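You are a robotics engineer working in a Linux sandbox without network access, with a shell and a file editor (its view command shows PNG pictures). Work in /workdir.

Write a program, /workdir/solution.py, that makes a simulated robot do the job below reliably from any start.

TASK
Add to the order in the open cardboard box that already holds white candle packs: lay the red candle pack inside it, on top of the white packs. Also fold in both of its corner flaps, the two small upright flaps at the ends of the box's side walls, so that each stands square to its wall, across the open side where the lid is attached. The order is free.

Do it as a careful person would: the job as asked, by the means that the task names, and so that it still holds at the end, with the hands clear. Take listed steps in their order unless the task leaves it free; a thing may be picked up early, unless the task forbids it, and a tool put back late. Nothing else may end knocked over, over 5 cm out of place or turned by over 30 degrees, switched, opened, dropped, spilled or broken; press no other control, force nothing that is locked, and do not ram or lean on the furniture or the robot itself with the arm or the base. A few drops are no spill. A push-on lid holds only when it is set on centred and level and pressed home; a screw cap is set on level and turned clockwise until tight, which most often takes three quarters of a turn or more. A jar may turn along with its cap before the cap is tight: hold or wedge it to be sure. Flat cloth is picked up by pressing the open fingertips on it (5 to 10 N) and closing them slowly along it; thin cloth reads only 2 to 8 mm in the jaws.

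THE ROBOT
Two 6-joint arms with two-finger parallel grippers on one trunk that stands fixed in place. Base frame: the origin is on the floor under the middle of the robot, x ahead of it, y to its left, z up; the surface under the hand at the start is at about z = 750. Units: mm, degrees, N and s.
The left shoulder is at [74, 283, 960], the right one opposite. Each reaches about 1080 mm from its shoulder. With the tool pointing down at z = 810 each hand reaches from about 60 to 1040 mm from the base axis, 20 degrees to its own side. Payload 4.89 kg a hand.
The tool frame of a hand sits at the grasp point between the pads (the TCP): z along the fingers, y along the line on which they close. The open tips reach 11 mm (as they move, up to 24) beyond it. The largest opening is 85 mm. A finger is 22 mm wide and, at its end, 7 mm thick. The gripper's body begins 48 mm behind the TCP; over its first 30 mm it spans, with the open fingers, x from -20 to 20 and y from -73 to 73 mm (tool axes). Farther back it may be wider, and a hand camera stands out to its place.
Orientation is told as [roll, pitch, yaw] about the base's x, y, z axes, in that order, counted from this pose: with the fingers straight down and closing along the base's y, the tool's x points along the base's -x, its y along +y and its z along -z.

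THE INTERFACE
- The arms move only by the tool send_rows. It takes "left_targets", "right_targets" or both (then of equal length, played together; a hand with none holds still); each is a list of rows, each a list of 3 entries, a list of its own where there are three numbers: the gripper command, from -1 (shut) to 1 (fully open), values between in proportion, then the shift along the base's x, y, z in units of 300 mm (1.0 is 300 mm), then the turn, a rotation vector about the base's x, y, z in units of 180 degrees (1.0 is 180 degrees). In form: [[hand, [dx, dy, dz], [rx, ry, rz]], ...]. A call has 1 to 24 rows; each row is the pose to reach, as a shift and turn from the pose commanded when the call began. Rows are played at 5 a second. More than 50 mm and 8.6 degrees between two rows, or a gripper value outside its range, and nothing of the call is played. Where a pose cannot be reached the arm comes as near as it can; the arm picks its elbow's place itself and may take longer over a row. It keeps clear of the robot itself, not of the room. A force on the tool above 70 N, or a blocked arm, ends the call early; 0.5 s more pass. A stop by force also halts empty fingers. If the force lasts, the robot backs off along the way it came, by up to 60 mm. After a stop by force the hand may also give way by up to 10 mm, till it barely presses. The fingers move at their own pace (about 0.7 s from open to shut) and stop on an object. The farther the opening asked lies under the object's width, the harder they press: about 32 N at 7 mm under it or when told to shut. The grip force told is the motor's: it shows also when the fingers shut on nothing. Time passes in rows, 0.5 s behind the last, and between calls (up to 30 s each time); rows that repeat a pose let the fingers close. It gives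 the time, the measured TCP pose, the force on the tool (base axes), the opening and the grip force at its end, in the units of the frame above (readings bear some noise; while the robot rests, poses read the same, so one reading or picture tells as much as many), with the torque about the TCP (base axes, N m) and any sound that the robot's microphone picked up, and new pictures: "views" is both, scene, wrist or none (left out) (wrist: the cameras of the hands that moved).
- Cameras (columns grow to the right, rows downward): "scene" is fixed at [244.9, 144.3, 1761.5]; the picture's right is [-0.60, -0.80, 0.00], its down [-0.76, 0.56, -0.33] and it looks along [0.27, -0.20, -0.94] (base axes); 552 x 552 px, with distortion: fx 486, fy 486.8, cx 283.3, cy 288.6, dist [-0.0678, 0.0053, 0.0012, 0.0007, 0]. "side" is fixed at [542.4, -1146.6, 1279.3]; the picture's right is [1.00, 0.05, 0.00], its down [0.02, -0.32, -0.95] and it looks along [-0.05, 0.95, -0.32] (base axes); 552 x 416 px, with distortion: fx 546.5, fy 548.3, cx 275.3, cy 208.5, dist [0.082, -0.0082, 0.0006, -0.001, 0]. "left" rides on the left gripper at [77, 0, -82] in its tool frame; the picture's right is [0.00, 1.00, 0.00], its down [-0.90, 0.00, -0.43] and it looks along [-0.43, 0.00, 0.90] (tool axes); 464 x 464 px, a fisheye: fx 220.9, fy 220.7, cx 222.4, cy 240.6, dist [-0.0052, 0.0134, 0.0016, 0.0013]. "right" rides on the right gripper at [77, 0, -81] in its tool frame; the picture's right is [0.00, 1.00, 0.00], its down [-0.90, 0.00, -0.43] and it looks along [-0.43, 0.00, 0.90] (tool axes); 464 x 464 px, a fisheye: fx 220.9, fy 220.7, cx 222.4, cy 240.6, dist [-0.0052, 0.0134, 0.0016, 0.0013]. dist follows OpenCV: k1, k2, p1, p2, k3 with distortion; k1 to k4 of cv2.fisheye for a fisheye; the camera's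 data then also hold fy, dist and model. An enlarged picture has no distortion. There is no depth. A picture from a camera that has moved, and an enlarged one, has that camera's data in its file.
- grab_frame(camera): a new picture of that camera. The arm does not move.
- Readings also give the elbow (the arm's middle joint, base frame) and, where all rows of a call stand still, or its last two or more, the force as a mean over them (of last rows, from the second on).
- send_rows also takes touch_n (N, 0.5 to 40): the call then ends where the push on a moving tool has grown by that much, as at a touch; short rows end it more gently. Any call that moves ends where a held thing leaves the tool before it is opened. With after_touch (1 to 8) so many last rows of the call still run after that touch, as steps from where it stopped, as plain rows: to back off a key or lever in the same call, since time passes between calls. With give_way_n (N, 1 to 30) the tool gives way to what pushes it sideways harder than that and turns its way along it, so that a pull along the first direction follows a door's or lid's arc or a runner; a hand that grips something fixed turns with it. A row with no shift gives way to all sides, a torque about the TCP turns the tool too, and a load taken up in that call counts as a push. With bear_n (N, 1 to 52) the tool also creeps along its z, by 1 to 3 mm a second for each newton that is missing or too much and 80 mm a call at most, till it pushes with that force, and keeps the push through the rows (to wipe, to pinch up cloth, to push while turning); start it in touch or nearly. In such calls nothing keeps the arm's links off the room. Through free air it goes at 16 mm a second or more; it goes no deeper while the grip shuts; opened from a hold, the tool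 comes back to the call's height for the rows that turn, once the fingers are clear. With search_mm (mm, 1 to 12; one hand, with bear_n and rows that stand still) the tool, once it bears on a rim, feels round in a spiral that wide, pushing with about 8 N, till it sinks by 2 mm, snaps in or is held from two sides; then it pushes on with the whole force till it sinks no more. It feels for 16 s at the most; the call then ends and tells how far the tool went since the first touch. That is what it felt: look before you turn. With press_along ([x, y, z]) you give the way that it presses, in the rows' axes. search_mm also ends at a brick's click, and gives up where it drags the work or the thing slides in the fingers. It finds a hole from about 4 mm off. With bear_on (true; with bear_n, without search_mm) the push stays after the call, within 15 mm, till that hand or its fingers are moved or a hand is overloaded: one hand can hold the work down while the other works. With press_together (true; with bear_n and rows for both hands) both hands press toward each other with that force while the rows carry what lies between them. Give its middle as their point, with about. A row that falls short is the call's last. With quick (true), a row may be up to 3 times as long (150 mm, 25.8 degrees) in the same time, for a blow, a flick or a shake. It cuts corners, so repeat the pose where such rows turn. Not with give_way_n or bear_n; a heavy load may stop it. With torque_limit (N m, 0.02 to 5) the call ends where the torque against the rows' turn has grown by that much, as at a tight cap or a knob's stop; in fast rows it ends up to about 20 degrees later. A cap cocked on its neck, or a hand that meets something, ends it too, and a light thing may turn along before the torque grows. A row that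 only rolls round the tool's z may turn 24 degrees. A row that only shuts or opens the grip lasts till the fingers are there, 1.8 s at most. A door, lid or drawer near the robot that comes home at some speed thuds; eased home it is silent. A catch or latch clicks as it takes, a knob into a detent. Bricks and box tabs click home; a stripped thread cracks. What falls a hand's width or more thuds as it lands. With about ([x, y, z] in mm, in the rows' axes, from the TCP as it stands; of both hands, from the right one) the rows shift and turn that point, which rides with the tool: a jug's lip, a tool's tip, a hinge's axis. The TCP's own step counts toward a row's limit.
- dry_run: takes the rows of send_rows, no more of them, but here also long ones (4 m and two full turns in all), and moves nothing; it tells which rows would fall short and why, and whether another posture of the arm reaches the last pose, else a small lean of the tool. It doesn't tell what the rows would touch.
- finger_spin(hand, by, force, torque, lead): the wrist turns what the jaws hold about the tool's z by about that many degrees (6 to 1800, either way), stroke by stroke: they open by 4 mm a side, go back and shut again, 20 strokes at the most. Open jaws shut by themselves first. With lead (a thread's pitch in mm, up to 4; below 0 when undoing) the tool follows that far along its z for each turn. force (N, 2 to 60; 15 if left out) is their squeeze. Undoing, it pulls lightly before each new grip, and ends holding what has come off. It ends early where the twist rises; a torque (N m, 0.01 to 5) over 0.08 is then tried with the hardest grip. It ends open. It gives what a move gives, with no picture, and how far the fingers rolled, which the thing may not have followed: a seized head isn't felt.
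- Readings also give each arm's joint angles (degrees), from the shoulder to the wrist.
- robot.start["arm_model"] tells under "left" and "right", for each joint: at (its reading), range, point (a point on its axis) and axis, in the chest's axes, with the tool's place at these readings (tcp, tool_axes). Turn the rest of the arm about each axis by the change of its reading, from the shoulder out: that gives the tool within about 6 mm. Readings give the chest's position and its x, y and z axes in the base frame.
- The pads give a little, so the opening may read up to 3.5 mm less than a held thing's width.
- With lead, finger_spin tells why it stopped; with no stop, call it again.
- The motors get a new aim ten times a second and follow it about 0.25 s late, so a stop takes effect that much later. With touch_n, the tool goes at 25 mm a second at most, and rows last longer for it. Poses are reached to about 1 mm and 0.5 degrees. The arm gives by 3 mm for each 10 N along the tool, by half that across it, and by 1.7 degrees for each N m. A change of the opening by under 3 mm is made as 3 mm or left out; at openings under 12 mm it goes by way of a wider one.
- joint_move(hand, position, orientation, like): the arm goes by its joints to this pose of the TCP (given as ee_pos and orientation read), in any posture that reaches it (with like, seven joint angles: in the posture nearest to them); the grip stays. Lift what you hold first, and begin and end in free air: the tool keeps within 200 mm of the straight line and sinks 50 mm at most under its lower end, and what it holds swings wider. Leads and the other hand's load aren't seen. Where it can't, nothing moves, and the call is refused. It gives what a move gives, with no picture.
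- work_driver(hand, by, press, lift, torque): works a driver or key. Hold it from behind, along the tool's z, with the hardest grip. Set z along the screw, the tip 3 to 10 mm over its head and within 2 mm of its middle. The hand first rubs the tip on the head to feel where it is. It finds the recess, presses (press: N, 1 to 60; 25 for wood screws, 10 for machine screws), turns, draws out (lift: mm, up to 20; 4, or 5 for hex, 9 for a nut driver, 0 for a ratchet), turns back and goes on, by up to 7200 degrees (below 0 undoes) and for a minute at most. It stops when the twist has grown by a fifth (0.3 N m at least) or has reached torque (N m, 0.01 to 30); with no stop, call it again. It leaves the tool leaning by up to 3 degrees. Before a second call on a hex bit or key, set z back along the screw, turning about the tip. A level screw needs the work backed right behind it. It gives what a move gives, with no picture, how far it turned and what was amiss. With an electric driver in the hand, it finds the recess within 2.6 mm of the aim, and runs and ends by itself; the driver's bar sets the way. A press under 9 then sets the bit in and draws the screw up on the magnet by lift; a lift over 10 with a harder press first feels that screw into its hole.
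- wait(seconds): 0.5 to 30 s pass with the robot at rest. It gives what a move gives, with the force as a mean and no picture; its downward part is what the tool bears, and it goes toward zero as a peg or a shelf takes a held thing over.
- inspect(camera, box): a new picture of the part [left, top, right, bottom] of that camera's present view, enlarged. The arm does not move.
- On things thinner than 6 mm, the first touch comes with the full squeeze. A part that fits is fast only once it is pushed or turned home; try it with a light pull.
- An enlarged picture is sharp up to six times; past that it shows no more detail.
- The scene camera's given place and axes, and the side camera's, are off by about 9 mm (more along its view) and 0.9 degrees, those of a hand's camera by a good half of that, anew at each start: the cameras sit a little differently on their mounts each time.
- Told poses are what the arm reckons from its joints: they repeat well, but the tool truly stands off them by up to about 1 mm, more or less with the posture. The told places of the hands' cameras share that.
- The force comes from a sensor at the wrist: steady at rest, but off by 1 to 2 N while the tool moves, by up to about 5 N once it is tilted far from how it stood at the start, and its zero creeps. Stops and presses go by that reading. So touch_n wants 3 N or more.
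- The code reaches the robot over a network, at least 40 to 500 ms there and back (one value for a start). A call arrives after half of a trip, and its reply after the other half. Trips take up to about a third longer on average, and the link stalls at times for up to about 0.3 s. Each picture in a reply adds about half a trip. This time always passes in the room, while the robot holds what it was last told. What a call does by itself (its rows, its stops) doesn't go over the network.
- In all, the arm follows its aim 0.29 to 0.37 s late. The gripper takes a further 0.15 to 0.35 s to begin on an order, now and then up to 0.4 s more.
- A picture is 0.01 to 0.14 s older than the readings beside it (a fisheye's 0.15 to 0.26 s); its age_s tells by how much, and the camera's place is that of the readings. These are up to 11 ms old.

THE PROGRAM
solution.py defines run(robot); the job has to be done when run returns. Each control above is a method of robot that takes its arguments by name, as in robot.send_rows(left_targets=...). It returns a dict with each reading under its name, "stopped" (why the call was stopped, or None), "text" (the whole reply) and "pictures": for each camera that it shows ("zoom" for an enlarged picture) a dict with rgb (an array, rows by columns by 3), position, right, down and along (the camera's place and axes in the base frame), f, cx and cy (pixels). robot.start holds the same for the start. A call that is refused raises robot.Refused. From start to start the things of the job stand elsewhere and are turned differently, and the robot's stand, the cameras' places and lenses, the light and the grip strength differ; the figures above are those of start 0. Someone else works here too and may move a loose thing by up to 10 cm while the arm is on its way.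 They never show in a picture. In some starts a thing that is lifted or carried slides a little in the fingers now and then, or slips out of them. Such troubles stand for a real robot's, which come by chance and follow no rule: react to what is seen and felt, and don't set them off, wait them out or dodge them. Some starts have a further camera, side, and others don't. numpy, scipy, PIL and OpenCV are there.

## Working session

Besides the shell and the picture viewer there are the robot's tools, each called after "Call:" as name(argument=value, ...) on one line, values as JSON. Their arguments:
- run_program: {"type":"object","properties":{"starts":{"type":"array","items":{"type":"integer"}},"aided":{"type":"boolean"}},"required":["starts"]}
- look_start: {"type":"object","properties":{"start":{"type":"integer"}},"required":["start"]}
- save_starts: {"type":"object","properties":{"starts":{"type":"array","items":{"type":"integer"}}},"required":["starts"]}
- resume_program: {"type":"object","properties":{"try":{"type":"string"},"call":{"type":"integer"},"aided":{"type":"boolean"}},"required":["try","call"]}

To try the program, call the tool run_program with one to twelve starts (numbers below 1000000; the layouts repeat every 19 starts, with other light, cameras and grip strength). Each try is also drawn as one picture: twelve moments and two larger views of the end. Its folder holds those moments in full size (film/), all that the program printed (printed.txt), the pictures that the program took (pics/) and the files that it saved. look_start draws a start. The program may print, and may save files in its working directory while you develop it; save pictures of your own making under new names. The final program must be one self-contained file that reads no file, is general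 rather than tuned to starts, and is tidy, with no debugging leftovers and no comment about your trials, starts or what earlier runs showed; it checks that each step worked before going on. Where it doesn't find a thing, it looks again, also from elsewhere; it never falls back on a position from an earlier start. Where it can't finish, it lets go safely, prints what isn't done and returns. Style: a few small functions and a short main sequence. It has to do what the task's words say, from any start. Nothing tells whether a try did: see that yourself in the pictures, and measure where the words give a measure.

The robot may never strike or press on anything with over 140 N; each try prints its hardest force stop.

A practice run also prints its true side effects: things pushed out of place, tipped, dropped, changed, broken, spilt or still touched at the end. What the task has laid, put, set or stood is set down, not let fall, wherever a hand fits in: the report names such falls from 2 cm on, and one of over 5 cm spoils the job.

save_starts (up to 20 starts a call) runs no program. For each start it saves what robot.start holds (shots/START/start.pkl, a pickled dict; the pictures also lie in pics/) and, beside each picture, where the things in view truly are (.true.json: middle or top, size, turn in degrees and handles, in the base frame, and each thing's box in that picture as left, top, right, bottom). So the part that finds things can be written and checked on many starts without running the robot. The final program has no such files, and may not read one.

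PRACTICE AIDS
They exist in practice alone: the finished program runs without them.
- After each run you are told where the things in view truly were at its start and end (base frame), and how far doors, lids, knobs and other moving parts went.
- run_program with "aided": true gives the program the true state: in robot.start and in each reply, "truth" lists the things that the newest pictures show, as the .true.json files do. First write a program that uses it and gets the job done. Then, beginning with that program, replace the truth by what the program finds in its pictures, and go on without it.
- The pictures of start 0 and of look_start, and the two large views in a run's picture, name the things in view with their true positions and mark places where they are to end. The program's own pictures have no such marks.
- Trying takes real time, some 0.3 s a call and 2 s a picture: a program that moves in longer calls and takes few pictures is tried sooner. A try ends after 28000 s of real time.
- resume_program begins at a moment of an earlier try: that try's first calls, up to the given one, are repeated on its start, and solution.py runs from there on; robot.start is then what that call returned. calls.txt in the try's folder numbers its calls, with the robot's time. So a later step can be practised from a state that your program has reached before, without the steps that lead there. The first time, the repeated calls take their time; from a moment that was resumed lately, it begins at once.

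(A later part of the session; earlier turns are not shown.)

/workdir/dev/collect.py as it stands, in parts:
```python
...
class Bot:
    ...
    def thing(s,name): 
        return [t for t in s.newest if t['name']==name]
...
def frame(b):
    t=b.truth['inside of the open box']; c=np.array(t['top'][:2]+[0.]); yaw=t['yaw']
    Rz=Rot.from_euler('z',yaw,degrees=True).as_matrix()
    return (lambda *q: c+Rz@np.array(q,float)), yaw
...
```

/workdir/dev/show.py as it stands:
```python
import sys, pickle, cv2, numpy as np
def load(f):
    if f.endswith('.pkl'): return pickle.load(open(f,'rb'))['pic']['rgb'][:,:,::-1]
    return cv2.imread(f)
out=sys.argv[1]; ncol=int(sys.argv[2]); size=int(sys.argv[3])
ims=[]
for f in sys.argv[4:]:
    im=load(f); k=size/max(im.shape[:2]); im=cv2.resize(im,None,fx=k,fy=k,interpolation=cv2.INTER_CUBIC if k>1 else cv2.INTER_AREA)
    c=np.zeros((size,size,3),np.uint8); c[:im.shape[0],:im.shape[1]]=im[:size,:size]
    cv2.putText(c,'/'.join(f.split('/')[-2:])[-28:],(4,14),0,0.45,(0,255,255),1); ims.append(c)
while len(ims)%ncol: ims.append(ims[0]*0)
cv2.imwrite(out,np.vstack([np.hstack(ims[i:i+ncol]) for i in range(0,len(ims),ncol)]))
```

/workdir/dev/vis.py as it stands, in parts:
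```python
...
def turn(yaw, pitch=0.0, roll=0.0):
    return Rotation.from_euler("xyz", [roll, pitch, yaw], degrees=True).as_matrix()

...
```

Call:
run_program(starts=[200,201,202,203], aided=true)

```text
start 200: the program ran to its end; ended at 122 s after 99 calls; force stops 0; side effects: red pack was dropped, not set down; candle pack was let fall 9 cm into its place; picture: runs/012_start200/film.png
truly, at the start (base frame, mm): candle pack middle [580.0, -131.0, 758.0], turned -154.0 degrees; inside of the open box top [747.0, 129.0, 752.0], turned 7.0 degrees; open box right corner flap middle [812.0, 243.0, 786.0], turned to 42.0 degrees (shut 90.0, open 0.0); open box left corner flap middle [649.0, 226.0, 786.0], turned to 30.0 degrees (shut 90.0, open 0.0); open box left side flap middle [587.0, 340.0, 755.0], turned to 7.0 degrees (shut 90.0, open 0.0); open box tuck flap middle [704.0, 470.0, 759.0], turned to 14.0 degrees (shut 90.0, open 0.0); open box lid middle [718.0, 360.0, 751.0], turned to -0.0 degrees (shut 90.0, open 0.0); top blank left front corner flap middle [684.0, -255.0, 757.0], turned to 0.0 degrees (shut 90.0, open 0.0); third blank left front corner flap middle [680.0, -256.0, 755.0], turned to 0.0 degrees (shut 90.0, open 0.0); candle pack middle [450.0, 0.0, 758.0], turned -90.0 degrees; second blank left front corner flap middle [680.0, -253.0, 753.0], turned to 0.0 degrees (shut 90.0, open 0.0); bottom blank left front corner flap middle [676.0, -256.0, 751.0], turned to 0.0 degrees (shut 90.0, open 0.0); open box back wall middle [732.0, 245.0, 751.0], turned to 0.0 degrees (shut 90.0, open 0.0); candle pack middle [696.0, 84.0, 760.0], turned 9.0 degrees; candle pack middle [689.0, 165.0, 760.0], turned 7.0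 degrees; open cardboard box middle [747.0, 126.0, 785.0], turned 7.0 degrees
truly, at the end (base frame, mm): candle pack middle [574.0, 49.0, 758.0], turned 74.0 degrees; inside of the open box top [747.0, 129.0, 752.0], turned 7.0 degrees; open box right corner flap middle [812.0, 243.0, 786.0], turned to 42.0 degrees (shut 90.0, open 0.0); open box left corner flap middle [649.0, 226.0, 786.0], turned to 30.0 degrees (shut 90.0, open 0.0); open box left side flap middle [587.0, 340.0, 755.0], turned to 7.0 degrees (shut 90.0, open 0.0); open box tuck flap middle [704.0, 470.0, 759.0], turned to 14.0 degrees (shut 90.0, open 0.0); open box lid middle [718.0, 360.0, 751.0], turned to -0.0 degrees (shut 90.0, open 0.0); open box back wall middle [732.0, 245.0, 751.0], turned to 0.0 degrees (shut 90.0, open 0.0); candle pack middle [689.0, 165.0, 760.0], turned 7.0 degrees; open box right side flap middle [848.0, 373.0, 758.0], turned to 13.0 degrees (shut 90.0, open 0.0); third blank locking flap middle [605.0, -395.0, 755.0], turned to -0.0 degrees (shut 90.0, open 0.0); top blank locking flap middle [607.0, -393.0, 757.0], turned to -0.0 degrees (shut 90.0, open 0.0); bottom blank locking flap middle [601.0, -395.0, 751.0], turned to -0.0 degrees (shut 90.0, open 0.0); second blank locking flap middle [603.0, -391.0, 753.0], turned to -0.0 degrees (shut 90.0, open 0.0); second blank right front corner flap middle [680.0, -529.0, 753.0], turned to 0.0 degrees (shut 90.0, open 0.0); top blank right front corner flap middle [685.0, -531.0, 757.0], turned to -0.0 degrees (shut 90.0, open 0.0)
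truly, parts that move: open box right corner flap turns from 90 (shut) to 0 (open) degrees: 42 at the start, 42 to 42 on the way, 42 at the end; open box left corner flap turns from 90 (shut) to 0 (open) degrees: 30 at the start, 30 to 30 on the way, 30 at the end; open box left side flap turns from 90 (shut) to 0 (open) degrees: 7 at the start, 7 to 7 on the way, 7 at the end; open box tuck flap turns from 90 (shut) to 0 (open) degrees: 14 at the start, 14 to 14 on the way, 14 at the end; open box lid turns from 90 (shut) to 0 (open) degrees: -0 at the start, -0 to -0 on the way, -0 at the end; top blank left front corner flap turns from 90 (shut) to 0 (open) degrees: 0 at the start, 0 to 0 on the way, 0 at the end; third blank left front corner flap turns from 90 (shut) to 0 (open) degrees: 0 at the start, 0 to 0 on the way, 0 at the end; second blank left front corner flap turns from 90 (shut) to 0 (open) degrees: 0 at the start, 0 to 0 on the way, 0 at the end

start 201: the program ran to its end; ended at 101 s after 86 calls; force stops 0; side effects: red pack was dropped, not set down; candle pack was let fall 5 cm into its place; picture: runs/012_start201/film.png
truly, at the start (base frame, mm): candle pack middle [675.0, -82.0, 758.0], turned 144.0 degrees; inside of the open box top [819.0, 117.0, 752.0], turned 0.0 degrees; open box right corner flap middle [898.0, 222.0, 786.0], turned to 42.0 degrees (shut 90.0, open 0.0); open box left corner flap middle [734.0, 226.0, 786.0], turned to 30.0 degrees (shut 90.0, open 0.0); candle pack middle [550.0, 50.0, 758.0], turned -90.0 degrees; open box left side flap middle [687.0, 347.0, 755.0], turned to 7.0 degrees (shut 90.0, open 0.0); open box lid middle [819.0, 350.0, 751.0], turned to -0.0 degrees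 (shut 90.0, open 0.0); open box tuck flap middle [819.0, 461.0, 759.0], turned to 14.0 degrees (shut 90.0, open 0.0); candle pack middle [763.0, 79.0, 760.0], turned 2.0 degrees; open box back wall middle [819.0, 234.0, 751.0], turned to 0.0 degrees (shut 90.0, open 0.0); candle pack middle [766.0, 160.0, 760.0], turned 0.0 degrees; bottom blank left front corner flap middle [776.0, -206.0, 751.0], turned to 0.0 degrees (shut 90.0, open 0.0); third blank left front corner flap middle [780.0, -206.0, 755.0], turned to 0.0 degrees (shut 90.0, open 0.0); second blank left front corner flap middle [780.0, -203.0, 753.0], turned to 0.0 degrees (shut 90.0, open 0.0); top blank left front corner flap middle [784.0, -205.0, 757.0], turned to 0.0 degrees (shut 90.0, open 0.0); open cardboard box middle [819.0, 114.0, 785.0], turned 0.0 degrees
truly, at the end (base frame, mm): candle pack middle [783.0, 79.0, 796.0], turned 86.0 degrees; inside of the open box top [819.0, 117.0, 752.0], turned 0.0 degrees; open box right corner flap middle [898.0, 222.0, 786.0], turned to 42.0 degrees (shut 90.0, open 0.0); open box left corner flap middle [734.0, 226.0, 786.0], turned to 30.0 degrees (shut 90.0, open 0.0); open cardboard box middle [819.0, 114.0, 785.0], turned 0.0 degrees; candle pack middle [763.0, 79.0, 760.0], turned 2.0 degrees; candle pack middle [861.0, 79.0, 760.0], turned 0.0 degrees; candle pack middle [766.0, 160.0, 760.0], turned 0.0 degrees; candle pack middle [870.0, 157.0, 760.0], turned 0.0 degrees; open box back wall middle [819.0, 234.0, 751.0], turned to 0.0 degrees (shut 90.0, open 0.0); candle pack middle [974.0, 2.0, 791.0], turned -91.0 degrees; candle pack middle [975.0, -1.0, 775.0], turned -92.0 degrees; candle pack middle [976.0, -5.0, 758.0], turned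 -89.0 degrees; candle pack middle [550.0, 50.0, 758.0], turned -90.0 degrees; clear wrapper middle [927.0, -112.0, 751.0], its own corners [[858.0, -58.0, 753.0], [852.0, -158.0, 752.0], [1002.0, -166.0, 750.0], [1008.0, -66.0, 750.0]], 100% lying open; open box lid middle [819.0, 350.0, 751.0], turned to -0.0 degrees (shut 90.0, open 0.0)
truly, parts that move: open box right corner flap turns from 90 (shut) to 0 (open) degrees: 42 at the start, 42 to 42 on the way, 42 at the end; open box left corner flap turns from 90 (shut) to 0 (open) degrees: 30 at the start, 30 to 30 on the way, 30 at the end; open box left side flap turns from 90 (shut) to 0 (open) degrees: 7 at the start, 7 to 7 on the way, 7 at the end; open box lid turns from 90 (shut) to 0 (open) degrees: -0 at the start, -0 to -0 on the way, -0 at the end; open box tuck flap turns from 90 (shut) to 0 (open) degrees: 14 at the start, 14 to 14 on the way, 14 at the end; open box back wall turns from 90 (shut) to 0 (open) degrees: 0 at the start, 0 to 0 on the way, 0 at the end; bottom blank left front corner flap turns from 90 (shut) to 0 (open) degrees: 0 at the start, 0 to 0 on the way, 0 at the end; third blank left front corner flap turns from 90 (shut) to 0 (open) degrees: 0 at the start, 0 to 0 on the way, 0 at the end

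start 202: the program ran to its end; ended at 98 s after 112 calls; force stops 0; side effects: box open is still touched; red pack was dropped, not set down; candle pack was let fall 5 cm into its place; picture: runs/012_start202/film.png
truly, at the start (base frame, mm): candle pack middle [441.0, -98.0, 758.0], turned -130.0 degrees; inside of the open box top [814.0, 183.0, 752.0], turned 18.0 degrees; open box right corner flap middle [858.0, 307.0, 786.0], turned to 42.0 degrees (shut 90.0, open 0.0); open box left corner flap middle [700.0, 261.0, 786.0], turned to 30.0 degrees (shut 90.0, open 0.0); candle pack middle [550.0, 0.0, 758.0], turned -90.0 degrees; open box left side flap middle [618.0, 361.0, 755.0], turned to 7.0 degrees (shut 90.0, open 0.0); candle pack middle [773.0, 130.0, 760.0], turned 20.0 degrees; open box tuck flap middle [709.0, 510.0, 759.0], turned to 14.0 degrees (shut 90.0, open 0.0); candle pack middle [751.0, 208.0, 760.0], turned 18.0 degrees; open cardboard box middle [815.0, 180.0, 785.0], turned 18.0 degrees; open box lid middle [743.0, 404.0, 751.0], turned to -0.0 degrees (shut 90.0, open 0.0); second blank left front corner flap middle [780.0, -253.0, 753.0], turned to 0.0 degrees (shut 90.0, open 0.0); third blank left front corner flap middle [780.0, -256.0, 755.0], turned to 0.0 degrees (shut 90.0, open 0.0); top blank left front corner flap middle [784.0, -255.0, 757.0], turned to 0.0 degrees (shut 90.0, open 0.0); bottom blank left front corner flap middle [776.0, -256.0, 751.0], turned to 0.0 degrees (shut 90.0, open 0.0); candle pack middle [866.0, 160.0, 760.0], turned 18.0 degrees
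truly, at the end (base frame, mm): candle pack middle [777.0, 140.0, 777.0], turned -71.0 degrees; inside of the open box top [814.0, 183.0, 752.0], turned 18.0 degrees; open box right corner flap middle [858.0, 307.0, 786.0], turned to 42.0 degrees (shut 90.0, open 0.0); open box left corner flap middle [700.0, 260.0, 786.0], turned to 30.0 degrees (shut 90.0, open 0.0); candle pack middle [773.0, 129.0, 760.0], turned 20.0 degrees; open cardboard box middle [815.0, 180.0, 785.0], turned 18.0 degrees; candle pack middle [751.0, 208.0, 760.0], turned 18.0 degrees; candle pack middle [866.0, 160.0, 760.0], turned 18.0 degrees; candle pack middle [850.0, 237.0, 760.0], turned 18.0 degrees; open box back wall middle [778.0, 294.0, 751.0], turned to 0.0 degrees (shut 90.0, open 0.0); candle pack middle [550.0, 0.0, 758.0], turned -90.0 degrees; candle pack middle [974.0, -48.0, 791.0], turned -91.0 degrees; open box lid middle [743.0, 404.0, 751.0], turned to -0.0 degrees (shut 90.0, open 0.0); candle pack middle [975.0, -51.0, 775.0], turned -92.0 degrees; open box left side flap middle [618.0, 361.0, 755.0], turned to 6.7 degrees (shut 90.0, open 0.0); candle pack middle [976.0, -55.0, 758.0], turned -89.0 degrees
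truly, parts that move: open box right corner flap turns from 90 (shut) to 0 (open) degrees: 42 at the start, 42 to 42 on the way, 42 at the end; open box left corner flap turns from 90 (shut) to 0 (open) degrees: 30 at the start, 30 to 30 on the way, 30 at the end; open box left side flap turns from 90 (shut) to 0 (open) degrees: 7 at the start, 6.7 to 7 on the way, 6.7 at the end; open box tuck flap turns from 90 (shut) to 0 (open) degrees: 14 at the start, 14 to 14 on the way, 14 at the end; open box lid turns from 90 (shut) to 0 (open) degrees: -0 at the start, -0.1 to -0 on the way, -0 at the end; second blank left front corner flap turns from 90 (shut) to 0 (open) degrees: 0 at the start, 0 to 0 on the way, 0 at the end; third blank left front corner flap turns from 90 (shut) to 0 (open) degrees: 0 at the start, 0 to 0 on the way, 0 at the end; top blank left front corner flap turns from 90 (shut) to 0 (open) degrees: 0 at the start, 0 to 0 on the way, 0 at the end

start 203: the program ran to its end; ended at 203 s after 177 calls; force stops 0; side effects: none; picture: runs/012_start203/film.png
truly, at the start (base frame, mm): candle pack middle [697.0, -77.0, 758.0], turned -146.0 degrees; inside of the open box top [784.0, 111.0, 752.0], turned 9.0 degrees; open box right corner flap middle [846.0, 227.0, 786.0], turned to 42.0 degrees (shut 90.0, open 0.0); open box left corner flap middle [683.0, 205.0, 786.0], turned to 30.0 degrees (shut 90.0, open 0.0); top blank left front corner flap middle [734.0, -255.0, 757.0], turned to 0.0 degrees (shut 90.0, open 0.0); third blank left front corner flap middle [730.0, -256.0, 755.0], turned to 0.0 degrees (shut 90.0, open 0.0); second blank left front corner flap middle [730.0, -253.0, 753.0], turned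 to 0.0 degrees (shut 90.0, open 0.0); bottom blank left front corner flap middle [726.0, -256.0, 751.0], turned to 0.0 degrees (shut 90.0, open 0.0); candle pack middle [500.0, 0.0, 758.0], turned -90.0 degrees; top blank locking flap middle [657.0, -393.0, 757.0], turned to -0.0 degrees (shut 90.0, open 0.0); second blank locking flap middle [653.0, -391.0, 753.0], turned to -0.0 degrees (shut 90.0, open 0.0); open box left side flap middle [618.0, 317.0, 755.0], turned to 7.0 degrees (shut 90.0, open 0.0); third blank locking flap middle [655.0, -395.0, 755.0], turned to -0.0 degrees (shut 90.0, open 0.0); bottom blank locking flap middle [651.0, -395.0, 751.0], turned to -0.0 degrees (shut 90.0, open 0.0); top blank rim fold middle [693.0, -393.0, 757.0], turned to -0.0 degrees (shut 90.0, open 0.0); candle pack middle [734.0, 65.0, 760.0], turned 11.0 degrees
truly, at the end (base frame, mm): candle pack middle [771.0, 24.0, 828.0], turned -80.0 degrees; inside of the open box top [784.0, 111.0, 752.0], turned 9.0 degrees; open box right corner flap middle [846.0, 227.0, 786.0], turned to 42.0 degrees (shut 90.0, open 0.0); open box left corner flap middle [683.0, 205.0, 786.0], turned to 30.0 degrees (shut 90.0, open 0.0); open cardboard box middle [784.0, 108.0, 785.0], turned 9.0 degrees; candle pack middle [734.0, 65.0, 760.0], turned 11.0 degrees; candle pack middle [831.0, 80.0, 760.0], turned 9.0 degrees; candle pack middle [725.0, 146.0, 760.0], turned 9.0 degrees; candle pack middle [828.0, 159.0, 760.0], turned 9.0 degrees; candle pack middle [924.0, -48.0, 791.0], turned -91.0 degrees; candle pack middle [925.0, -51.0, 775.0], turned -92.0 degrees; open box back wall middle [765.0, 227.0, 751.0], turned to 0.0 degrees (shut 90.0, open 0.0); candle pack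 middle [926.0, -55.0, 758.0], turned -89.0 degrees; clear wrapper middle [877.0, -162.0, 751.0], its own corners [[808.0, -109.0, 753.0], [802.0, -208.0, 752.0], [952.0, -216.0, 750.0], [957.0, -116.0, 750.0]], 100% lying open; candle pack middle [1019.0, -67.0, 825.0], turned -89.0 degrees; candle pack middle [500.0, 0.0, 758.0], turned -90.0 degrees
truly, parts that move: open box right corner flap turns from 90 (shut) to 0 (open) degrees: 42 at the start, 42 to 42 on the way, 42 at the end; open box left corner flap turns from 90 (shut) to 0 (open) degrees: 30 at the start, 30 to 30 on the way, 30 at the end; top blank left front corner flap turns from 90 (shut) to 0 (open) degrees: 0 at the start, 0 to 0 on the way, 0 at the end; third blank left front corner flap turns from 90 (shut) to 0 (open) degrees: 0 at the start, 0 to 0 on the way, 0 at the end; second blank left front corner flap turns from 90 (shut) to 0 (open) degrees: 0 at the start, 0 to 0 on the way, 0 at the end; bottom blank left front corner flap turns from 90 (shut) to 0 (open) degrees: 0 at the start, 0 to 0 on the way, 0 at the end; top blank locking flap turns from 90 (shut) to 0 (open) degrees: -0 at the start, -0 to -0 on the way, -0 at the end; second blank locking flap turns from 90 (shut) to 0 (open) degrees: -0 at the start, -0 to -0 on the way, -0 at the end
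```

```bash
cd /workdir; cp dev/v1.py solution.py; grep -h "DROP\|END" runs/012_start*/dbg.txt; python dev/show.py dev/v.png 5 300 runs/012_start*/drop*.pkl
```

```text
DROP 0 0 False candle pack [-182.  -58.    8.] 74.0 180
END the red candle pack was not found
DROP 0 24 True candle pack [-36. -38.  46.] 86.0 30
END no pick
DROP 0 5 True candle pack [-25. -86.  78.] -72.0 0
DROP 1 -6 False candle pack [-48. -30.  27.] -71.0 0
END no pick
DROP 0 -14 False candle pack [-118. -173.    8.] -146.0 0
DROP 1 9 False candle pack [-80. -33.  76.] -83.0 7
DROP 3 11 False candle pack [-81. -33.  76.] -84.0 7
DROP 4 3 True candle pack [ -30. -146.    8.] -81.0 0
DROP 5 15 True candle pack [-27. -84.  78.] -80.0 0
```

View /workdir/dev/v.png

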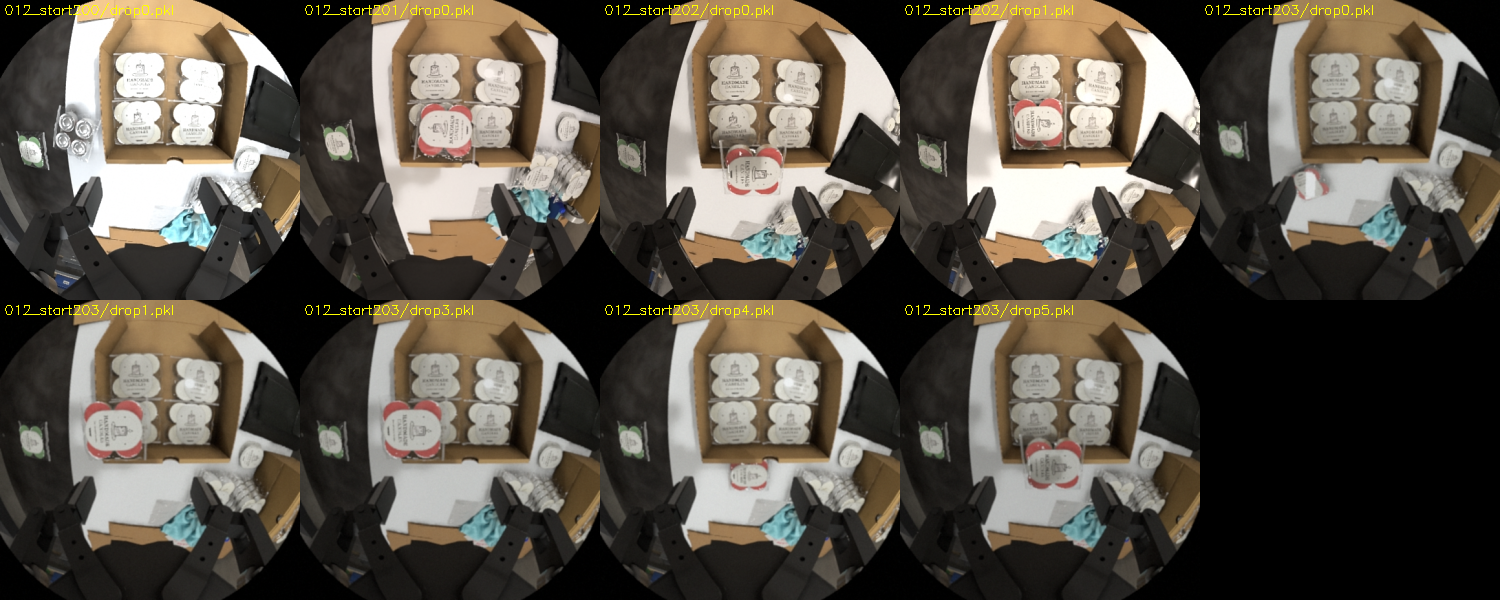

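```bash
cd /workdir; cat > dev/main.py <<'E'
"""Lays the red candle pack on the white packs in the open box and folds in its corner flaps.

A pose is [x, y, z, yaw, pitch, roll] in mm and degrees. The box's frame lies under the middle of
its floor, with y toward the lid; the pack's lies under its middle, with y along its label.
"""
from collections import namedtuple

import cv2
import numpy as np
from scipy.ndimage import map_coordinates
from scipy.optimize import least_squares
from scipy.spatial.transform import Rotation

OPEN, SHUT = 85.0, 0.0
TABLE = 750.0
CLEAR = TABLE + 110  # at this height the hand carries the pack over the box's rim
PARKED = (380, -560, 1080, 0, 0, 0)
WORK_AREA = (650, 0, TABLE, -60, 0, 0)
LOOKOUTS = [(x, y, TABLE + 230, -60, 0, 0)
            for x, y in ((700, 100), (620, -130), (400, -220), (400, 50), (600, 300))]

BOX_SIDE, BOX_FRONT, BOX_HIGH, WHITE_TOP = 103.5, -87.5, 70.0, 19.0
HINGE_X, HINGE_Y = 102.5, 79.0
FLAPS = {"left": -1, "right": 1}
PACK_LONG, PACK_WIDE, PACK_HIGH = 80.0, 75.0, 17.0
CANDLE_X, CANDLE_Y, CANDLE_RADIUS, LABEL_RADIUS, LABEL_STRETCH = 20.0, 18.8, 18.0, 27.3, 10.7

# In the box's frame: poses of the hand for looking, and those of a pack caught on the front wall.
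BOX_VIEW, FLAP_VIEW = (0, -90, 190, -90, 0, 0), (0, 65, 155, -90, 0, 0)
MOUNT_VIEWS = [(0, -40, 190, -90, 0, 0), (15, 10, 175, -20, 0, 0),
               (0, 0, 150, -90, 25, 0), (-15, 10, 175, -160, 0, 0)]
PERCHES = [(0, -82, BOX_HIGH, -90, 0, 0), (0, -45, 40, -90, 35, 0)]


class Trouble(Exception):
    """A step that could not be done."""


# Geometry

def rotation(pose):
    return Rotation.from_euler("xyz", np.asarray(pose)[:2:-1], degrees=True)


def angles_of(turn):
    return turn.as_euler("xyz", degrees=True)[::-1]


def placed(frame, points):
    return np.asarray(points) @ rotation(frame).as_matrix().T + frame[:3]


def composed(frame, pose):
    """Takes a pose out of a frame."""
    return np.r_[placed(frame, pose[:3]), angles_of(rotation(frame) * rotation(pose))]


def relative(frame, pose):
    """Takes a pose into a frame."""
    back = rotation(frame).inv()
    return np.r_[back.apply(pose[:3] - frame[:3]), angles_of(back * rotation(pose))]


def wrapped(angle, period, about):
    return (angle - about + period / 2) % period - period / 2 + about


def at_height(pose, z):
    return np.r_[pose[:2], z, pose[3:]]


def level(pose):
    return np.r_[pose[:4], 0, 0]


def apart(a, b):
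    return np.linalg.norm(a[:2] - b[:2])


def off_walls(x, y):
    """How far a point in the box's frame lies outside its walls; below zero inside."""
    return np.maximum(np.abs(x) - BOX_SIDE, np.abs(y) + BOX_FRONT)


# How things look: a pattern of coloured and plain areas, and an outline of points with normals

def off_candles(x, y):
    return np.hypot(np.abs(x) - CANDLE_X, np.abs(y) - CANDLE_Y) - CANDLE_RADIUS


def off_label(x, y):
    return np.hypot(x, np.maximum(np.abs(y) - LABEL_STRETCH, 0)) - LABEL_RADIUS


def pack_pattern(x, y):
    candles, label = off_candles(x, y), off_label(x, y)
    return [(candles < -1) & (label > 1)], [label < -1, (candles > 3) & (candles < 12)]


def box_pattern(x, y):
    def area(x0, x1, y0, y1):
        return (np.abs(x) >= x0) & (np.abs(x) <= x1) & (y >= y0) & (y <= y1)

    lid, walls = area(0, 95, 90, 200), area(95, 105, -80, 75) | area(0, 100, -88, -78)
    packs, table = area(30, 80, -60, 65), area(150, 175, -90, 100) | area(0, 110, -160, -135)
    return [lid, walls], [packs, table]


def pack_outline():
    a = np.radians(np.arange(2.5, 360, 5))
    ring = np.c_[np.cos(a), np.sin(a), 0 * a]
    rims = np.vstack([np.hstack([CANDLE_RADIUS * ring + [x, y, PACK_HIGH - 1], ring])
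                      for x in (-CANDLE_X, CANDLE_X) for y in (-CANDLE_Y, CANDLE_Y)])
    label = np.hstack([LABEL_RADIUS * ring + [0, 0, PACK_HIGH], -ring])
    label[:, 1] += LABEL_STRETCH * np.sign(ring[:, 1])
    return np.vstack([rims[off_label(*rims.T[:2]) > 3], label[off_candles(*label.T[:2]) < -3]])


def top_edge(a, b, outward, count):
    return np.linspace((*a, BOX_HIGH, *outward, 0), (*b, BOX_HIGH, *outward, 0), count)


def box_outline():
    sides = [top_edge((s * BOX_SIDE, -68), (s * BOX_SIDE, 72), (s, 0), 30) for s in (-1, 1)]
    front = [top_edge((s * 20, BOX_FRONT), (s * 90, BOX_FRONT), (0, -1), 20) for s in (-1, 1)]
    return np.vstack(sides + front)


Thing = namedtuple("Thing", "name colour faintest pattern size top cell yaws outline freedom view")
BOX = Thing("open box", "card", 0.25, box_pattern, 230, 15, 4.5, range(-180, 180, 3),
            box_outline(), (30, 30, 15, 10, 0, 0), BOX_VIEW)
PACK = Thing("red candle pack", "red", 0.1, pack_pattern, 60, PACK_HIGH, 2.2, range(-90, 90, 6),
             pack_outline(), (20, 20, 20, 20, 10, 10), (0, 0, 120, 0, 0, 0))


# Vision

def prepared(pic, mount):
    r, g, b = np.moveaxis(cv2.GaussianBlur(pic["rgb"].astype(np.float32), (0, 0), 0.7), -1, 0)
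    return dict(pic, mount=mount, grey=(r + g + b) / 3, card=r - b, red=r - 2 * g + b)


def project(pic, points):
    """Pixels of points, allowing for the small shift and turn of the camera on its mount."""
    q = (points - pic["position"]) @ np.array([pic["right"], pic["down"], pic["along"]]).T
    x, y, z = np.moveaxis(q + pic["mount"][:3] + np.cross(np.radians(pic["mount"][3:]), q), -1, 0)
    k = pic["dist"]
    if pic["model"] == "fisheye":
        r = np.hypot(x, y) + 1e-9
        t = np.arctan2(r, z)
        s = t * (1 + k[0] * t**2 + k[1] * t**4 + k[2] * t**6 + k[3] * t**8) / r
        u, v = x * s, y * s
    else:
        x, y = np.clip([x, y] / np.maximum(z, 1.0), -1.2, 1.2)
        r2 = x * x + y * y
        s = 1 + k[0] * r2 + k[1] * r2**2 + k[4] * r2**3
        u = x * s + 2 * k[2] * x * y + k[3] * (r2 + 2 * x * x)
        v = y * s + 2 * k[3] * x * y + k[2] * (r2 + 2 * y * y)
    return np.stack([pic["cx"] + pic["f"] * u, pic["cy"] + pic["fy"] * v], -1)


def sample(image, pixels):
    return map_coordinates(image, [pixels[..., 1], pixels[..., 0]], order=1, mode="nearest")


def spot(pic, thing, plane, span):
    """The rough pose in a plane, near its origin, where a thing's pattern fits best, or None."""
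    def grid(extent):
        n = int(extent / thing.cell)
        return np.mgrid[-n:n + 1, -n:n + 1] * thing.cell

    (x, y), (u, v) = grid(span + thing.size), grid(thing.size)
    pixels = project(pic, placed(plane, np.stack([x, y, 0 * x + thing.top], -1)))
    tint = np.clip((pic[thing.colour] / (pic["grey"] + 20) - thing.faintest) / 0.2, 0, 1)
    plan = sample(tint, pixels).astype(np.float32)
    plan[((pixels < 0) | (pixels >= tint.shape[::-1])).any(-1)] = 0.3
    best, pose = 0.1, None
    for yaw in thing.yaws:
        c, s = np.cos(np.radians(yaw)), np.sin(np.radians(yaw))
        areas = zip((plan, 1 - plan), thing.pattern(c * u + s * v, c * v - s * u))
        scores = np.prod([cv2.matchTemplate(image, np.float32(part / part.sum()), cv2.TM_CCORR)
                          for image, parts in areas for part in parts], 0)
        if scores.max() > best:
            i, j = np.add(np.unravel_index(scores.argmax(), scores.shape), len(u) // 2)
            best, pose = scores.max(), composed(plane, (x[i, j], y[i, j], 0, yaw, 0, 0))
    dbg("spot", thing.name, round(float(best), 2), None if pose is None else pose.round(1))
    return pose


def find_edges(pic, colour, outline, pose, reach):
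    """For each point of an outline, the steepest fall of a colour within reach pixels of it."""
    points, outward = outline[:, :3], outline[:, 3:]
    at, along, out = (project(pic, placed(pose, points + shift))
                      for shift in (0, np.cross([0, 0, 1], outward), outward))
    normal = (along - at)[:, ::-1] * [1, -1]
    normal *= (np.sign(np.sum(normal * (out - at), 1)) / np.linalg.norm(normal, axis=1))[:, None]
    steps = np.arange(-reach - 1, reach + 1.01, 0.25)
    profile = sample(pic[colour], at[:, None] + steps[:, None] * normal[:, None])
    fall = profile[:, :-8] - profile[:, 8:]
    return at + steps[4:-4][fall.argmax(1), None] * normal, normal, fall.max(1) > 8


def fit(pics, colour, outline, pose, freedom, mount_freedom=(0,) * 6, reaches=(12, 8, 5, 3)):
    """Fits an outline to pictures; gives its pose, the camera's mount and the share that fits."""
    start, spread = np.r_[pose, pics[0]["mount"]], np.r_[freedom, mount_freedom]

    def state(change):
        values = start + change * spread
        return values[:6], [dict(pic, mount=values[6:]) for pic in pics]

    def misses(change):
        pose, views = state(change)
        points = placed(pose, outline[:, :3])
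        return np.concatenate([np.where(seen, np.sum((project(view, points) - at) * normal, 1), 99)
                               for view, (at, normal, seen) in zip(views, edges)])

    change = np.zeros(12)
    for reach in reaches:
        pose, views = state(change)
        edges = [find_edges(view, colour, outline, pose, reach) for view in views]
        soft = reach / 3
        change = least_squares(lambda c: np.r_[soft * np.arctan(misses(c) / soft), c], change).x
    pose, views = state(change)
    return pose, views[0]["mount"], np.mean(np.abs(misses(change)) < 1.2)


def locate(pic, thing, near):
    """The exact pose of a thing in a close picture, or None."""
    rough = spot(pic, thing, near, 130)
    if rough is None:
        return None
    pose, _, share = fit([pic], thing.colour, thing.outline, rough, thing.freedom)
    dbg("locate", thing.name, pose.round(1), round(share, 2))
    return pose if share > 0.62 else None


def still_there(pic, box):
    """Whether the front part of the box shows where the box was seen before."""
    front = BOX.outline[BOX.outline[:, 1] < -25]
    share = fit([pic], BOX.colour, front, box, BOX.freedom, reaches=(6, 3))[2]
    dbg("still", round(share, 2))
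    return share > 0.8


def flap_angle(pic, box, side):
    """The angle of a flap whose top edge shows against the white packs; None if farther out."""
    hinge = composed(box, (side * HINGE_X, HINGE_Y, 0, side * 88, 0, 0))
    top = top_edge((-side, 32), (-side, 67), (-side, 0), 30)
    pose, _, share = fit([pic], BOX.colour, top, hinge, (0.1, 0.1, 0, 10, 0, 0), reaches=(9, 5, 3))
    angle = side * relative(box, pose)[3]
    dbg("flap", side, round(angle, 1), round(share, 2))
    return angle if share > 0.6 and angle > 78 else None


# Motion

class Hand:
    """One arm with its gripper and camera, and the poses in which it last saw things."""

    def __init__(self, robot, side):
        self.robot, self.side, self.reading = robot, side, robot.start
        self.opening, self.mount, self.seen = OPEN, np.zeros(6), {}
        self.home = self.gripped_at = self.pose

    @staticmethod
    def unwound(pose):
        """The pose with its yaw within the wrist's travel."""
        return np.r_[pose[:3], wrapped(pose[3], 360, -25), pose[4:]]

    def read(self, name):
        return self.reading[f"{self.side}_{name}"]

    @property
    def pose(self):
        return self.unwound(np.r_[self.read("ee_pos"), self.read("orientation")[::-1]])

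    @property
    def holding(self):
        return SHUT < self.opening < min(OPEN, self.read("finger_gap") - 2)

    def rows(self, poses):
        here = self.pose
        return {f"{self.side}_targets": [
            [2 * self.opening / OPEN - 1, ((pose[:3] - here[:3]) / 300).tolist(),
             ((rotation(pose) * rotation(here).inv()).as_rotvec() / np.pi).tolist()]
            for pose in poses]}

    def reaches(self, pose):
        return "fall short" not in self.robot.dry_run(**self.rows([pose]))["text"]

    def follow(self, poses, **options):
        """Goes through the poses; tells whether the hand got to the last one unhindered."""
        for first in range(0, len(poses), 20):
            part = poses[first:first + 20]
            self.reading = self.robot.send_rows(**self.rows(part), **options)
            if self.reading["stopped"] or np.linalg.norm(self.pose[:3] - part[-1][:3]) > 5:
                dbg("stop", str(self.reading["stopped"])[:62], self.pose.round(1), part[-1].round(1), self.read("finger_gap"))
                return False
        return True

    def move(self, goal, step=42, **options):
        """Goes straight to a pose, in rows of at most step mm."""
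        goal = self.unwound(goal)
        way = np.abs(goal - self.pose)
        count = int(max(np.linalg.norm(way[:3]) / step, way[3:].sum() / 8)) + 1
        poses = np.linspace(self.pose, goal, count + 1)[1:]
        return way.max() < 0.5 or self.follow(poses, **options)

    def rise(self):
        return self.pose[2] > CLEAR - 3 or self.move(at_height(self.pose, CLEAR), 25)

    def travel(self, goal):
        """Goes up, across above the box's rim, and down by touch."""
        over = self.rise() and self.move(at_height(goal, max(goal[2], CLEAR)))
        return over and (goal[2] > CLEAR - 3 or self.move(goal, 5, touch_n=4))

    def grip(self, opening):
        if opening != self.opening:
            self.opening, self.gripped_at = opening, self.pose
            self.follow([self.pose] * 4)

    def look(self, camera=None):
        """A picture at rest, from the hand's own camera unless another is named."""
        name, mount = (camera, np.zeros(6)) if camera else (self.side, self.mount)
        self.reading = self.robot.wait(seconds=0.5)
        return prepared(self.robot.grab_frame(camera=name)["pictures"][name], mount)


# Finding things

def survey(hand):
    """Notes where the scene camera shows the box and the pack."""
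    hand.travel(hand.home)
    pic = hand.look("scene")
    return {thing.name: spot(pic, thing, WORK_AREA, 550) for thing in (BOX, PACK)}


def sightings(hand, thing):
    """Poses in which a thing may be, the likeliest first; looks round for more as needed."""
    yield hand.seen[thing.name]
    if thing is PACK:
        yield from (composed(hand.seen[BOX.name], perch) for perch in PERCHES)
    yield survey(hand)[thing.name]
    for lookout in LOOKOUTS:
        hand.travel(lookout)
        yield spot(hand.look(), thing, at_height(lookout, TABLE), 280)


def find(hand, thing):
    """Looks at a thing from right above it and gives its pose."""
    for count, guess in enumerate(sightings(hand, thing)):
        for _ in range(3):
            if guess is None:
                break
            hand.travel(composed(level(guess), thing.view) + [0, 0, 20 * (count % 3), 0, 0, 0])
            pose = locate(hand.look(), thing, guess)
            if pose is not None and apart(pose, guess) < 50:
                hand.seen[thing.name] = pose
                return pose
            guess = pose
    raise Trouble(f"the {thing.name} was not found")


def calibrate(hand):
    """Finds how the hand's camera sits on its mount, from several views of the box."""
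    for _ in range(3):
        box, pics = at_height(find(hand, BOX), TABLE), []
        for view in MOUNT_VIEWS:
            hand.travel(composed(box, view))
            pics.append(hand.look())
        box, mount, share = fit(pics, BOX.colour, BOX.outline, box, (50, 50, 0, 10, 0, 0),
                                (6, 6, 15, 0.6, 0.6, 0.6), (20, 14, 8, 4, 3))
        dbg("calib", box.round(1), mount.round(1), round(share, 2))
        if share > 0.8:
            hand.mount, hand.seen[BOX.name] = mount, box
            return
    raise Trouble("the views of the open box do not agree")


# The pack

def grasp_pose(pack, turn, lean):
    """The hand at the pack, with the pads flat on two of its sides and the fingers leaning."""
    pose = composed(pack, (0, 0, PACK_HIGH + 0.5 + abs(lean) / 10, turn, 0, 0))
    return np.r_[pose[:4], lean, pose[5] if abs(pose[5]) > 4 else 0]


def cramped(box, pose):
    """Whether the open gripper would come down on a wall of the box."""
    body = np.vstack([np.linspace((x, -73, 0), (x, 73, 0), 30) for x in (-20, 20)])
    return np.abs(off_walls(*placed(relative(box, pose), body).T[:2]) + 3).min() < 5


def grasps(hand, box, pack):
    """The turns and leans of the hand with which it can take the pack, the roomiest first."""
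    turns = [round(wrapped(pack[3] + turn, 180, -60) - pack[3]) for turn in (0, 90)]
    poses = {(turn, lean): grasp_pose(pack, turn, lean) for lean in (0, -15, 15) for turn in turns}
    usable = [grasp for grasp, pose in poses.items()
              if abs(pose[5]) < 20 and hand.reaches(at_height(pose, CLEAR))]
    return sorted(usable, key=lambda grasp: cramped(box, poses[grasp]))


def pick_up(hand, turn, lean):
    """Steers the hand over the pack by sight and grips it; tells whether it holds the pack."""
    pack, above = hand.seen[PACK.name], np.array([0, 0, 32, 0, 0, 0])
    hand.travel(grasp_pose(pack, turn, lean) + above)
    for _ in range(5):
        pack = locate(hand.look(), PACK, pack)
        if pack is None:
            return False
        hand.seen[PACK.name], goal = pack, grasp_pose(pack, turn, lean)
        dbg("off", (goal - hand.pose).round(1), turn, lean)
        if apart(goal, hand.pose) > 20:
            return False
        if apart(goal, hand.pose) < 2 and abs(relative(goal, hand.pose)[3]) < 3:
            break
        hand.move(goal + above, 5, touch_n=4)
    if not hand.move(goal, 5, touch_n=4):
        return False
    width = PACK_LONG if turn % 180 else PACK_WIDE
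    hand.grip(width - 5)
    dbg("grip", hand.read("finger_gap"), hand.read("gripper_force"))
    return abs(hand.read("finger_gap") - width) < 2.5


def carry_in(hand):
    """Carries the held pack squarely across the front wall to the middle of the box."""
    box = hand.seen[BOX.name]
    tilt = -relative(hand.pose, hand.seen[PACK.name])[4] * np.cos(np.radians(relative(hand.pose, hand.seen[PACK.name])[3]))
    grasp = relative(hand.seen[PACK.name], hand.pose)
    lean = np.clip(grasp[4], -30, 30) if abs(grasp[4]) > 4 else 0
    if off_walls(*relative(box, hand.pose)[:2]) > 10:
        if not hand.travel(composed(box, (0, -150, CLEAR - TABLE, -90, lean, 0))):
            return
        if not still_there(hand.look(), box):
            box = find(hand, BOX)
    hand.travel(composed(box, (0, 0, CLEAR - TABLE, -90, lean, 0)))


def set_down(hand, height):
    """Lowers the held pack by touch and lets go; tells whether it rested at about that height."""
    for z, step in ((height + 18, 5), (TABLE + 5, 1.5)):
        if hand.holding:
            hand.move(at_height(hand.pose, z), step, touch_n=3.5)
    dbg("down", hand.pose.round(1), height, hand.read("finger_gap"))
    rested = hand.holding and abs(hand.pose[2] - height) < 15
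    hand.grip(OPEN)
    return rested


def lies_in(box, pack):
    x, y, z, _, pitch, roll = relative(box, pack)
    return off_walls(x, y) < -40 and abs(z - WHITE_TOP) < 6 and np.hypot(pitch, roll) < 7


def lay_pack(hand):
    """Lays the pack on the white packs unless it lies there; one that fell in is laid anew."""
    fallen, misses = False, 0
    for _ in range(10):
        pack, box = find(hand, PACK), hand.seen[BOX.name]
        if lies_in(box, pack) and not fallen:
            return
        choices = grasps(hand, box, pack)
        if not choices:
            break
        if pick_up(hand, *choices[misses // 2 % len(choices)]):
            carry_in(hand)
            fallen, misses = not set_down(hand, TABLE + WHITE_TOP + PACK_HIGH), 0
            hand.seen[PACK.name] = level(at_height(hand.pose, TABLE + WHITE_TOP / 2))
        else:
            misses += 1
            hand.grip(OPEN)
    raise Trouble("the red candle pack is not laid on the white packs")


# The flaps

def push_flap(hand, box, side, start, end):
    """Sweeps the shut fingertips round a flap's hinge, so that they take it to the end angle."""
    def beside(angle, gap=11.5):
        flap = composed(box, (side * HINGE_X, HINGE_Y, BOX_HIGH, side * angle, 0, 0))
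        return composed(flap, (side * np.sign(end - start) * gap, 53, 0, -90 - side * angle, 0, 0))

    hand.grip(SHUT)
    if hand.travel(beside(start)):
        hand.follow([beside(a) for a in np.linspace(start, end, int(abs(end - start) / 4.5) + 2)])
        hand.move(beside(end, 18))
    hand.rise()


def crooked_flaps(hand):
    """The angles of the flaps that do not stand square to their walls."""
    hand.grip(OPEN)
    box = find(hand, BOX)
    hand.travel(composed(box, FLAP_VIEW))
    pic = hand.look()
    angles = {name: flap_angle(pic, box, side) for name, side in FLAPS.items()}
    return {name: angle for name, angle in angles.items() if angle is None or abs(angle - 90) > 2}


def fold_flaps(hand):
    """Pushes the flaps in and measures them, pushing on or back until both stand square."""
    aims, crooked = dict.fromkeys(FLAPS, 90), crooked_flaps(hand)
    for attempt in range(4):
        for name, angle in crooked.items():
            if angle is None:
                start, end = 10 - 10 * attempt, aims[name]
            elif angle < 90:
                aims[name] = min(aims[name] + 90 - angle, 95)
                start, end = angle - 12, aims[name]
            else:
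                start, end = angle + 12, 90
            push_flap(hand, hand.seen[BOX.name], FLAPS[name], start, end)
        crooked = crooked_flaps(hand)
        if not crooked:
            return
    raise Trouble(" and ".join(f"the {name} corner flap is not square" for name in crooked))


# The job

def done(step, hand):
    """Does a step; if it fails, says so and puts back what the hand holds."""
    try:
        step(hand)
    except (Trouble, hand.robot.Refused) as trouble:
        print("Not done:", trouble)
        if hand.holding:
            rest = hand.gripped_at
            hand.travel(at_height(rest, CLEAR))
            set_down(hand, rest[2])
        return False
    return True


def run(robot):
    Hand(robot, "right").travel(PARKED)
    hand = Hand(robot, "left")
    hand.seen = survey(hand)
    if done(calibrate, hand):
        laid = done(lay_pack, hand)
        if done(fold_flaps, hand) and laid and done(lay_pack, hand):
            print("The red pack lies on the white packs and both corner flaps stand square.")
    else:
        print("Not done: the red candle pack is not laid and the corner flaps are not folded")
    hand.travel(hand.home)
E
sed -i '/^    tilt = -relative/d' dev/main.py
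cat > dev/dbg.py <<'E'

np.set_printoptions(suppress=True, linewidth=200)
def dbg(*a):
    print(*a, file=open("dbg.txt", "a"))
E
cat > dev/t7.py <<'E'
import sys,pickle,glob,json,time
src=open('dev/main.py').read()+'\nnp.set_printoptions(suppress=True,linewidth=200)\ndbg=lambda *a: print("    ",*a)\n'
exec(src)
for f in sorted(glob.glob(sys.argv[1])):
    d=pickle.load(open(f,'rb')); t=d['truth'][0]; box=d['box']
    print(f,t['centre'],t.get('yaw'),t.get('tilt'))
    pic=prepared(d['pic'],d['mount'])
    for g in [np.r_[t['centre'][:2],760,-60,0,0]]+[composed(box,p) for p in PERCHES]:
        if locate(pic,PACK,g) is not None: break
E
python dev/t7.py 'runs/012_start*/drop*.pkl'
```

```text
runs/012_start200/drop0.pkl [574.0, 49.0, 758.0] 74.0 180
     spot red candle pack 0.1 None
     spot red candle pack 0.1 None
     spot red candle pack 0.12 [ 868.3  206.   864.5 -130.6   25.2  -25.1]
     locate red candle pack [ 868.3  206.   864.5 -130.6   25.2  -25.1] 0.0
runs/012_start201/drop0.pkl [783.0, 79.0, 796.0] 86.0 30
     spot red candle pack 0.49 [786.3  73.3 760.  -90.    0.    0. ]
     locate red candle pack [783.   74.1 789.6 -93.9 -29.7   3.4] 1.0
runs/012_start202/drop0.pkl [816.0, 93.0, 828.0] -72.0 0
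     spot red candle pack 0.38 [853.9 -12.2 760.  -72.    0.    0. ]
     locate red candle pack [853.4  -0.8 768.4 -72.2   8.   -0.3] 0.22
     spot red candle pack 0.98 [815.1  92.6 820.  -72.2   0.    0. ]
     locate red candle pack [815.   92.6 820.1 -71.8   0.8  -0.1] 1.0
runs/012_start202/drop1.pkl [777.0, 140.0, 777.0] -71.0 0
     spot red candle pack 0.93 [776.2 137.  760.  -72.    0.    0. ]
     locate red candle pack [776.5 139.7 767.6 -71.   -0.3   1.1] 0.97
runs/012_start203/drop0.pkl [695.0, -78.0, 758.0] -146.0 0
     spot red candle pack 0.44 [ 697.4  -69.   760.  -144.     0.     0. ]
     locate red candle pack [ 695.8  -76.9  750.4 -145.2    0.2    0.6] 0.67
runs/012_start203/drop1.pkl [710.0, 66.0, 826.0] -83.0 7
     spot red candle pack 0.38 [ 729.4   54.4  760.  -120.     0.     0. ]
     locate red candle pack [ 727.    68.1  807.4 -129.4    9.6  -15.7] 0.42
     spot red candle pack 0.96 [710.9  67.8 820.  -81.    0.    0. ]
     locate red candle pack [709.3  66.  817.5 -82.1   0.3  -6.7] 0.97
runs/012_start203/drop3.pkl [709.0, 66.0, 826.0] -84.0 7
     spot red candle pack 0.38 [689.9 121.  760.  -84.    0.    0. ]
     locate red candle pack [697.1 126.1 812.5 -81.9  -8.   -9.5] 0.16
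     spot red candle pack 0.95 [710.9  67.8 820.  -81.    0.    0. ]
     locate red candle pack [708.4  66.1 817.6 -83.5   0.2  -7. ] 0.98
runs/012_start203/drop4.pkl [777.0, -38.0, 758.0] -81.0 0
     spot red candle pack 0.51 [774.5 -29.3 760.  -78.    0.    0. ]
     locate red candle pack [777.1 -36.7 751.2 -80.7   3.   -0.5] 0.78
runs/012_start203/drop5.pkl [771.0, 24.0, 828.0] -80.0 0
     spot red candle pack 0.39 [777.1   4.7 760.  -78.    0.    0. ]
     locate red candle pack [770.7  24.9 820.6 -79.3   1.    0.3] 1.0
```

```bash
cd /workdir; python - <<'E'
s=open('dev/main.py').read()
s=s.replace("(0, -45, 40, -90, 35, 0)","(0, -45, 40, -90, -35, 0)")
s=s.replace("top cell yaws outline freedom view\")","top cell yaws outline freedom least view\")")
s=s.replace("(30, 30, 15, 10, 0, 0), BOX_VIEW)","(30, 30, 15, 10, 0, 0), 0.75, BOX_VIEW)")
s=s.replace("(20, 20, 20, 20, 10, 10), (0, 0, 120, 0, 0, 0))","(20, 20, 20, 20, 10, 10), 0.55, (0, 0, 120, 0, 0, 0))")
s=s.replace("share > 0.62","share > thing.least")
open('dev/main.py','w').write(s)
E
cat > dev/drop_tail.py <<'E'

import pickle
def truth_of(hand):
    rep = hand.robot.grab_frame(camera='scene'); t = rep['truth'][0]
    return t, relative(hand.seen[BOX.name], np.r_[t['centre'], 0, 0, 0])[:3].round()
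real_carry = carry_in
def run(robot):
    global carry_in
    Hand(robot, "right").travel(PARKED)
    hand = Hand(robot, "left")
    hand.seen = survey(hand)
    calibrate(hand)
    rng = np.random.default_rng()
    box = hand.seen[BOX.name]
    for n in range(8):
        for _ in range(4):
            pack = find(hand, PACK)
            if pick_up(hand, *grasps(hand, box, pack)[0]): break
            hand.grip(OPEN)
        d = rng.uniform(-45, 45)
        a, b = (composed(box, (0, y + d, 110, -90, 0, 0)) for y in (-225, 38))
        if not hand.travel(a):
            hand.grip(OPEN); hand.seen[PACK.name] = at_height(hand.pose, TABLE); continue
        rows = hand.rows(np.linspace(a, b, 8)[1:-1])
        for r in rows['left_targets'][3:]: r[0] = 1.0
        hand.opening = OPEN
        hand.reading = robot.send_rows(**rows)
        hand.seen[PACK.name] = level(at_height(hand.pose, TABLE + 10))
        hand.travel(composed(box, (0, -80, 170, -90, 0, 0)))
        hand.look()
        rep = robot.grab_frame(camera='left'); t = rep['truth'][0]
        dbg('DROP', n, round(d), relative(box, np.r_[t['centre'], 0, 0, 0])[:3].round(), t.get('yaw'), t.get('tilt'))
        pickle.dump({'pic': rep['pictures']['left'], 'mount': hand.mount, 'box': box, 'truth': rep['truth']}, open(f'drop{n}.pkl', 'wb'))
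        ok = done(lay_pack, hand)
        t = robot.grab_frame(camera='left')['truth'][0]
        dbg('RESULT', ok, relative(box, np.r_[t['centre'], 0, 0, 0])[:3].round(), t.get('tilt'))
        if not ok: break
    hand.travel(hand.home)
E
cat dev/main.py dev/dbg.py dev/drop_tail.py | sed 's/fallen, misses = False, 0/fallen, misses = True, 0/' > solution.py
```

```text
(no output)
```

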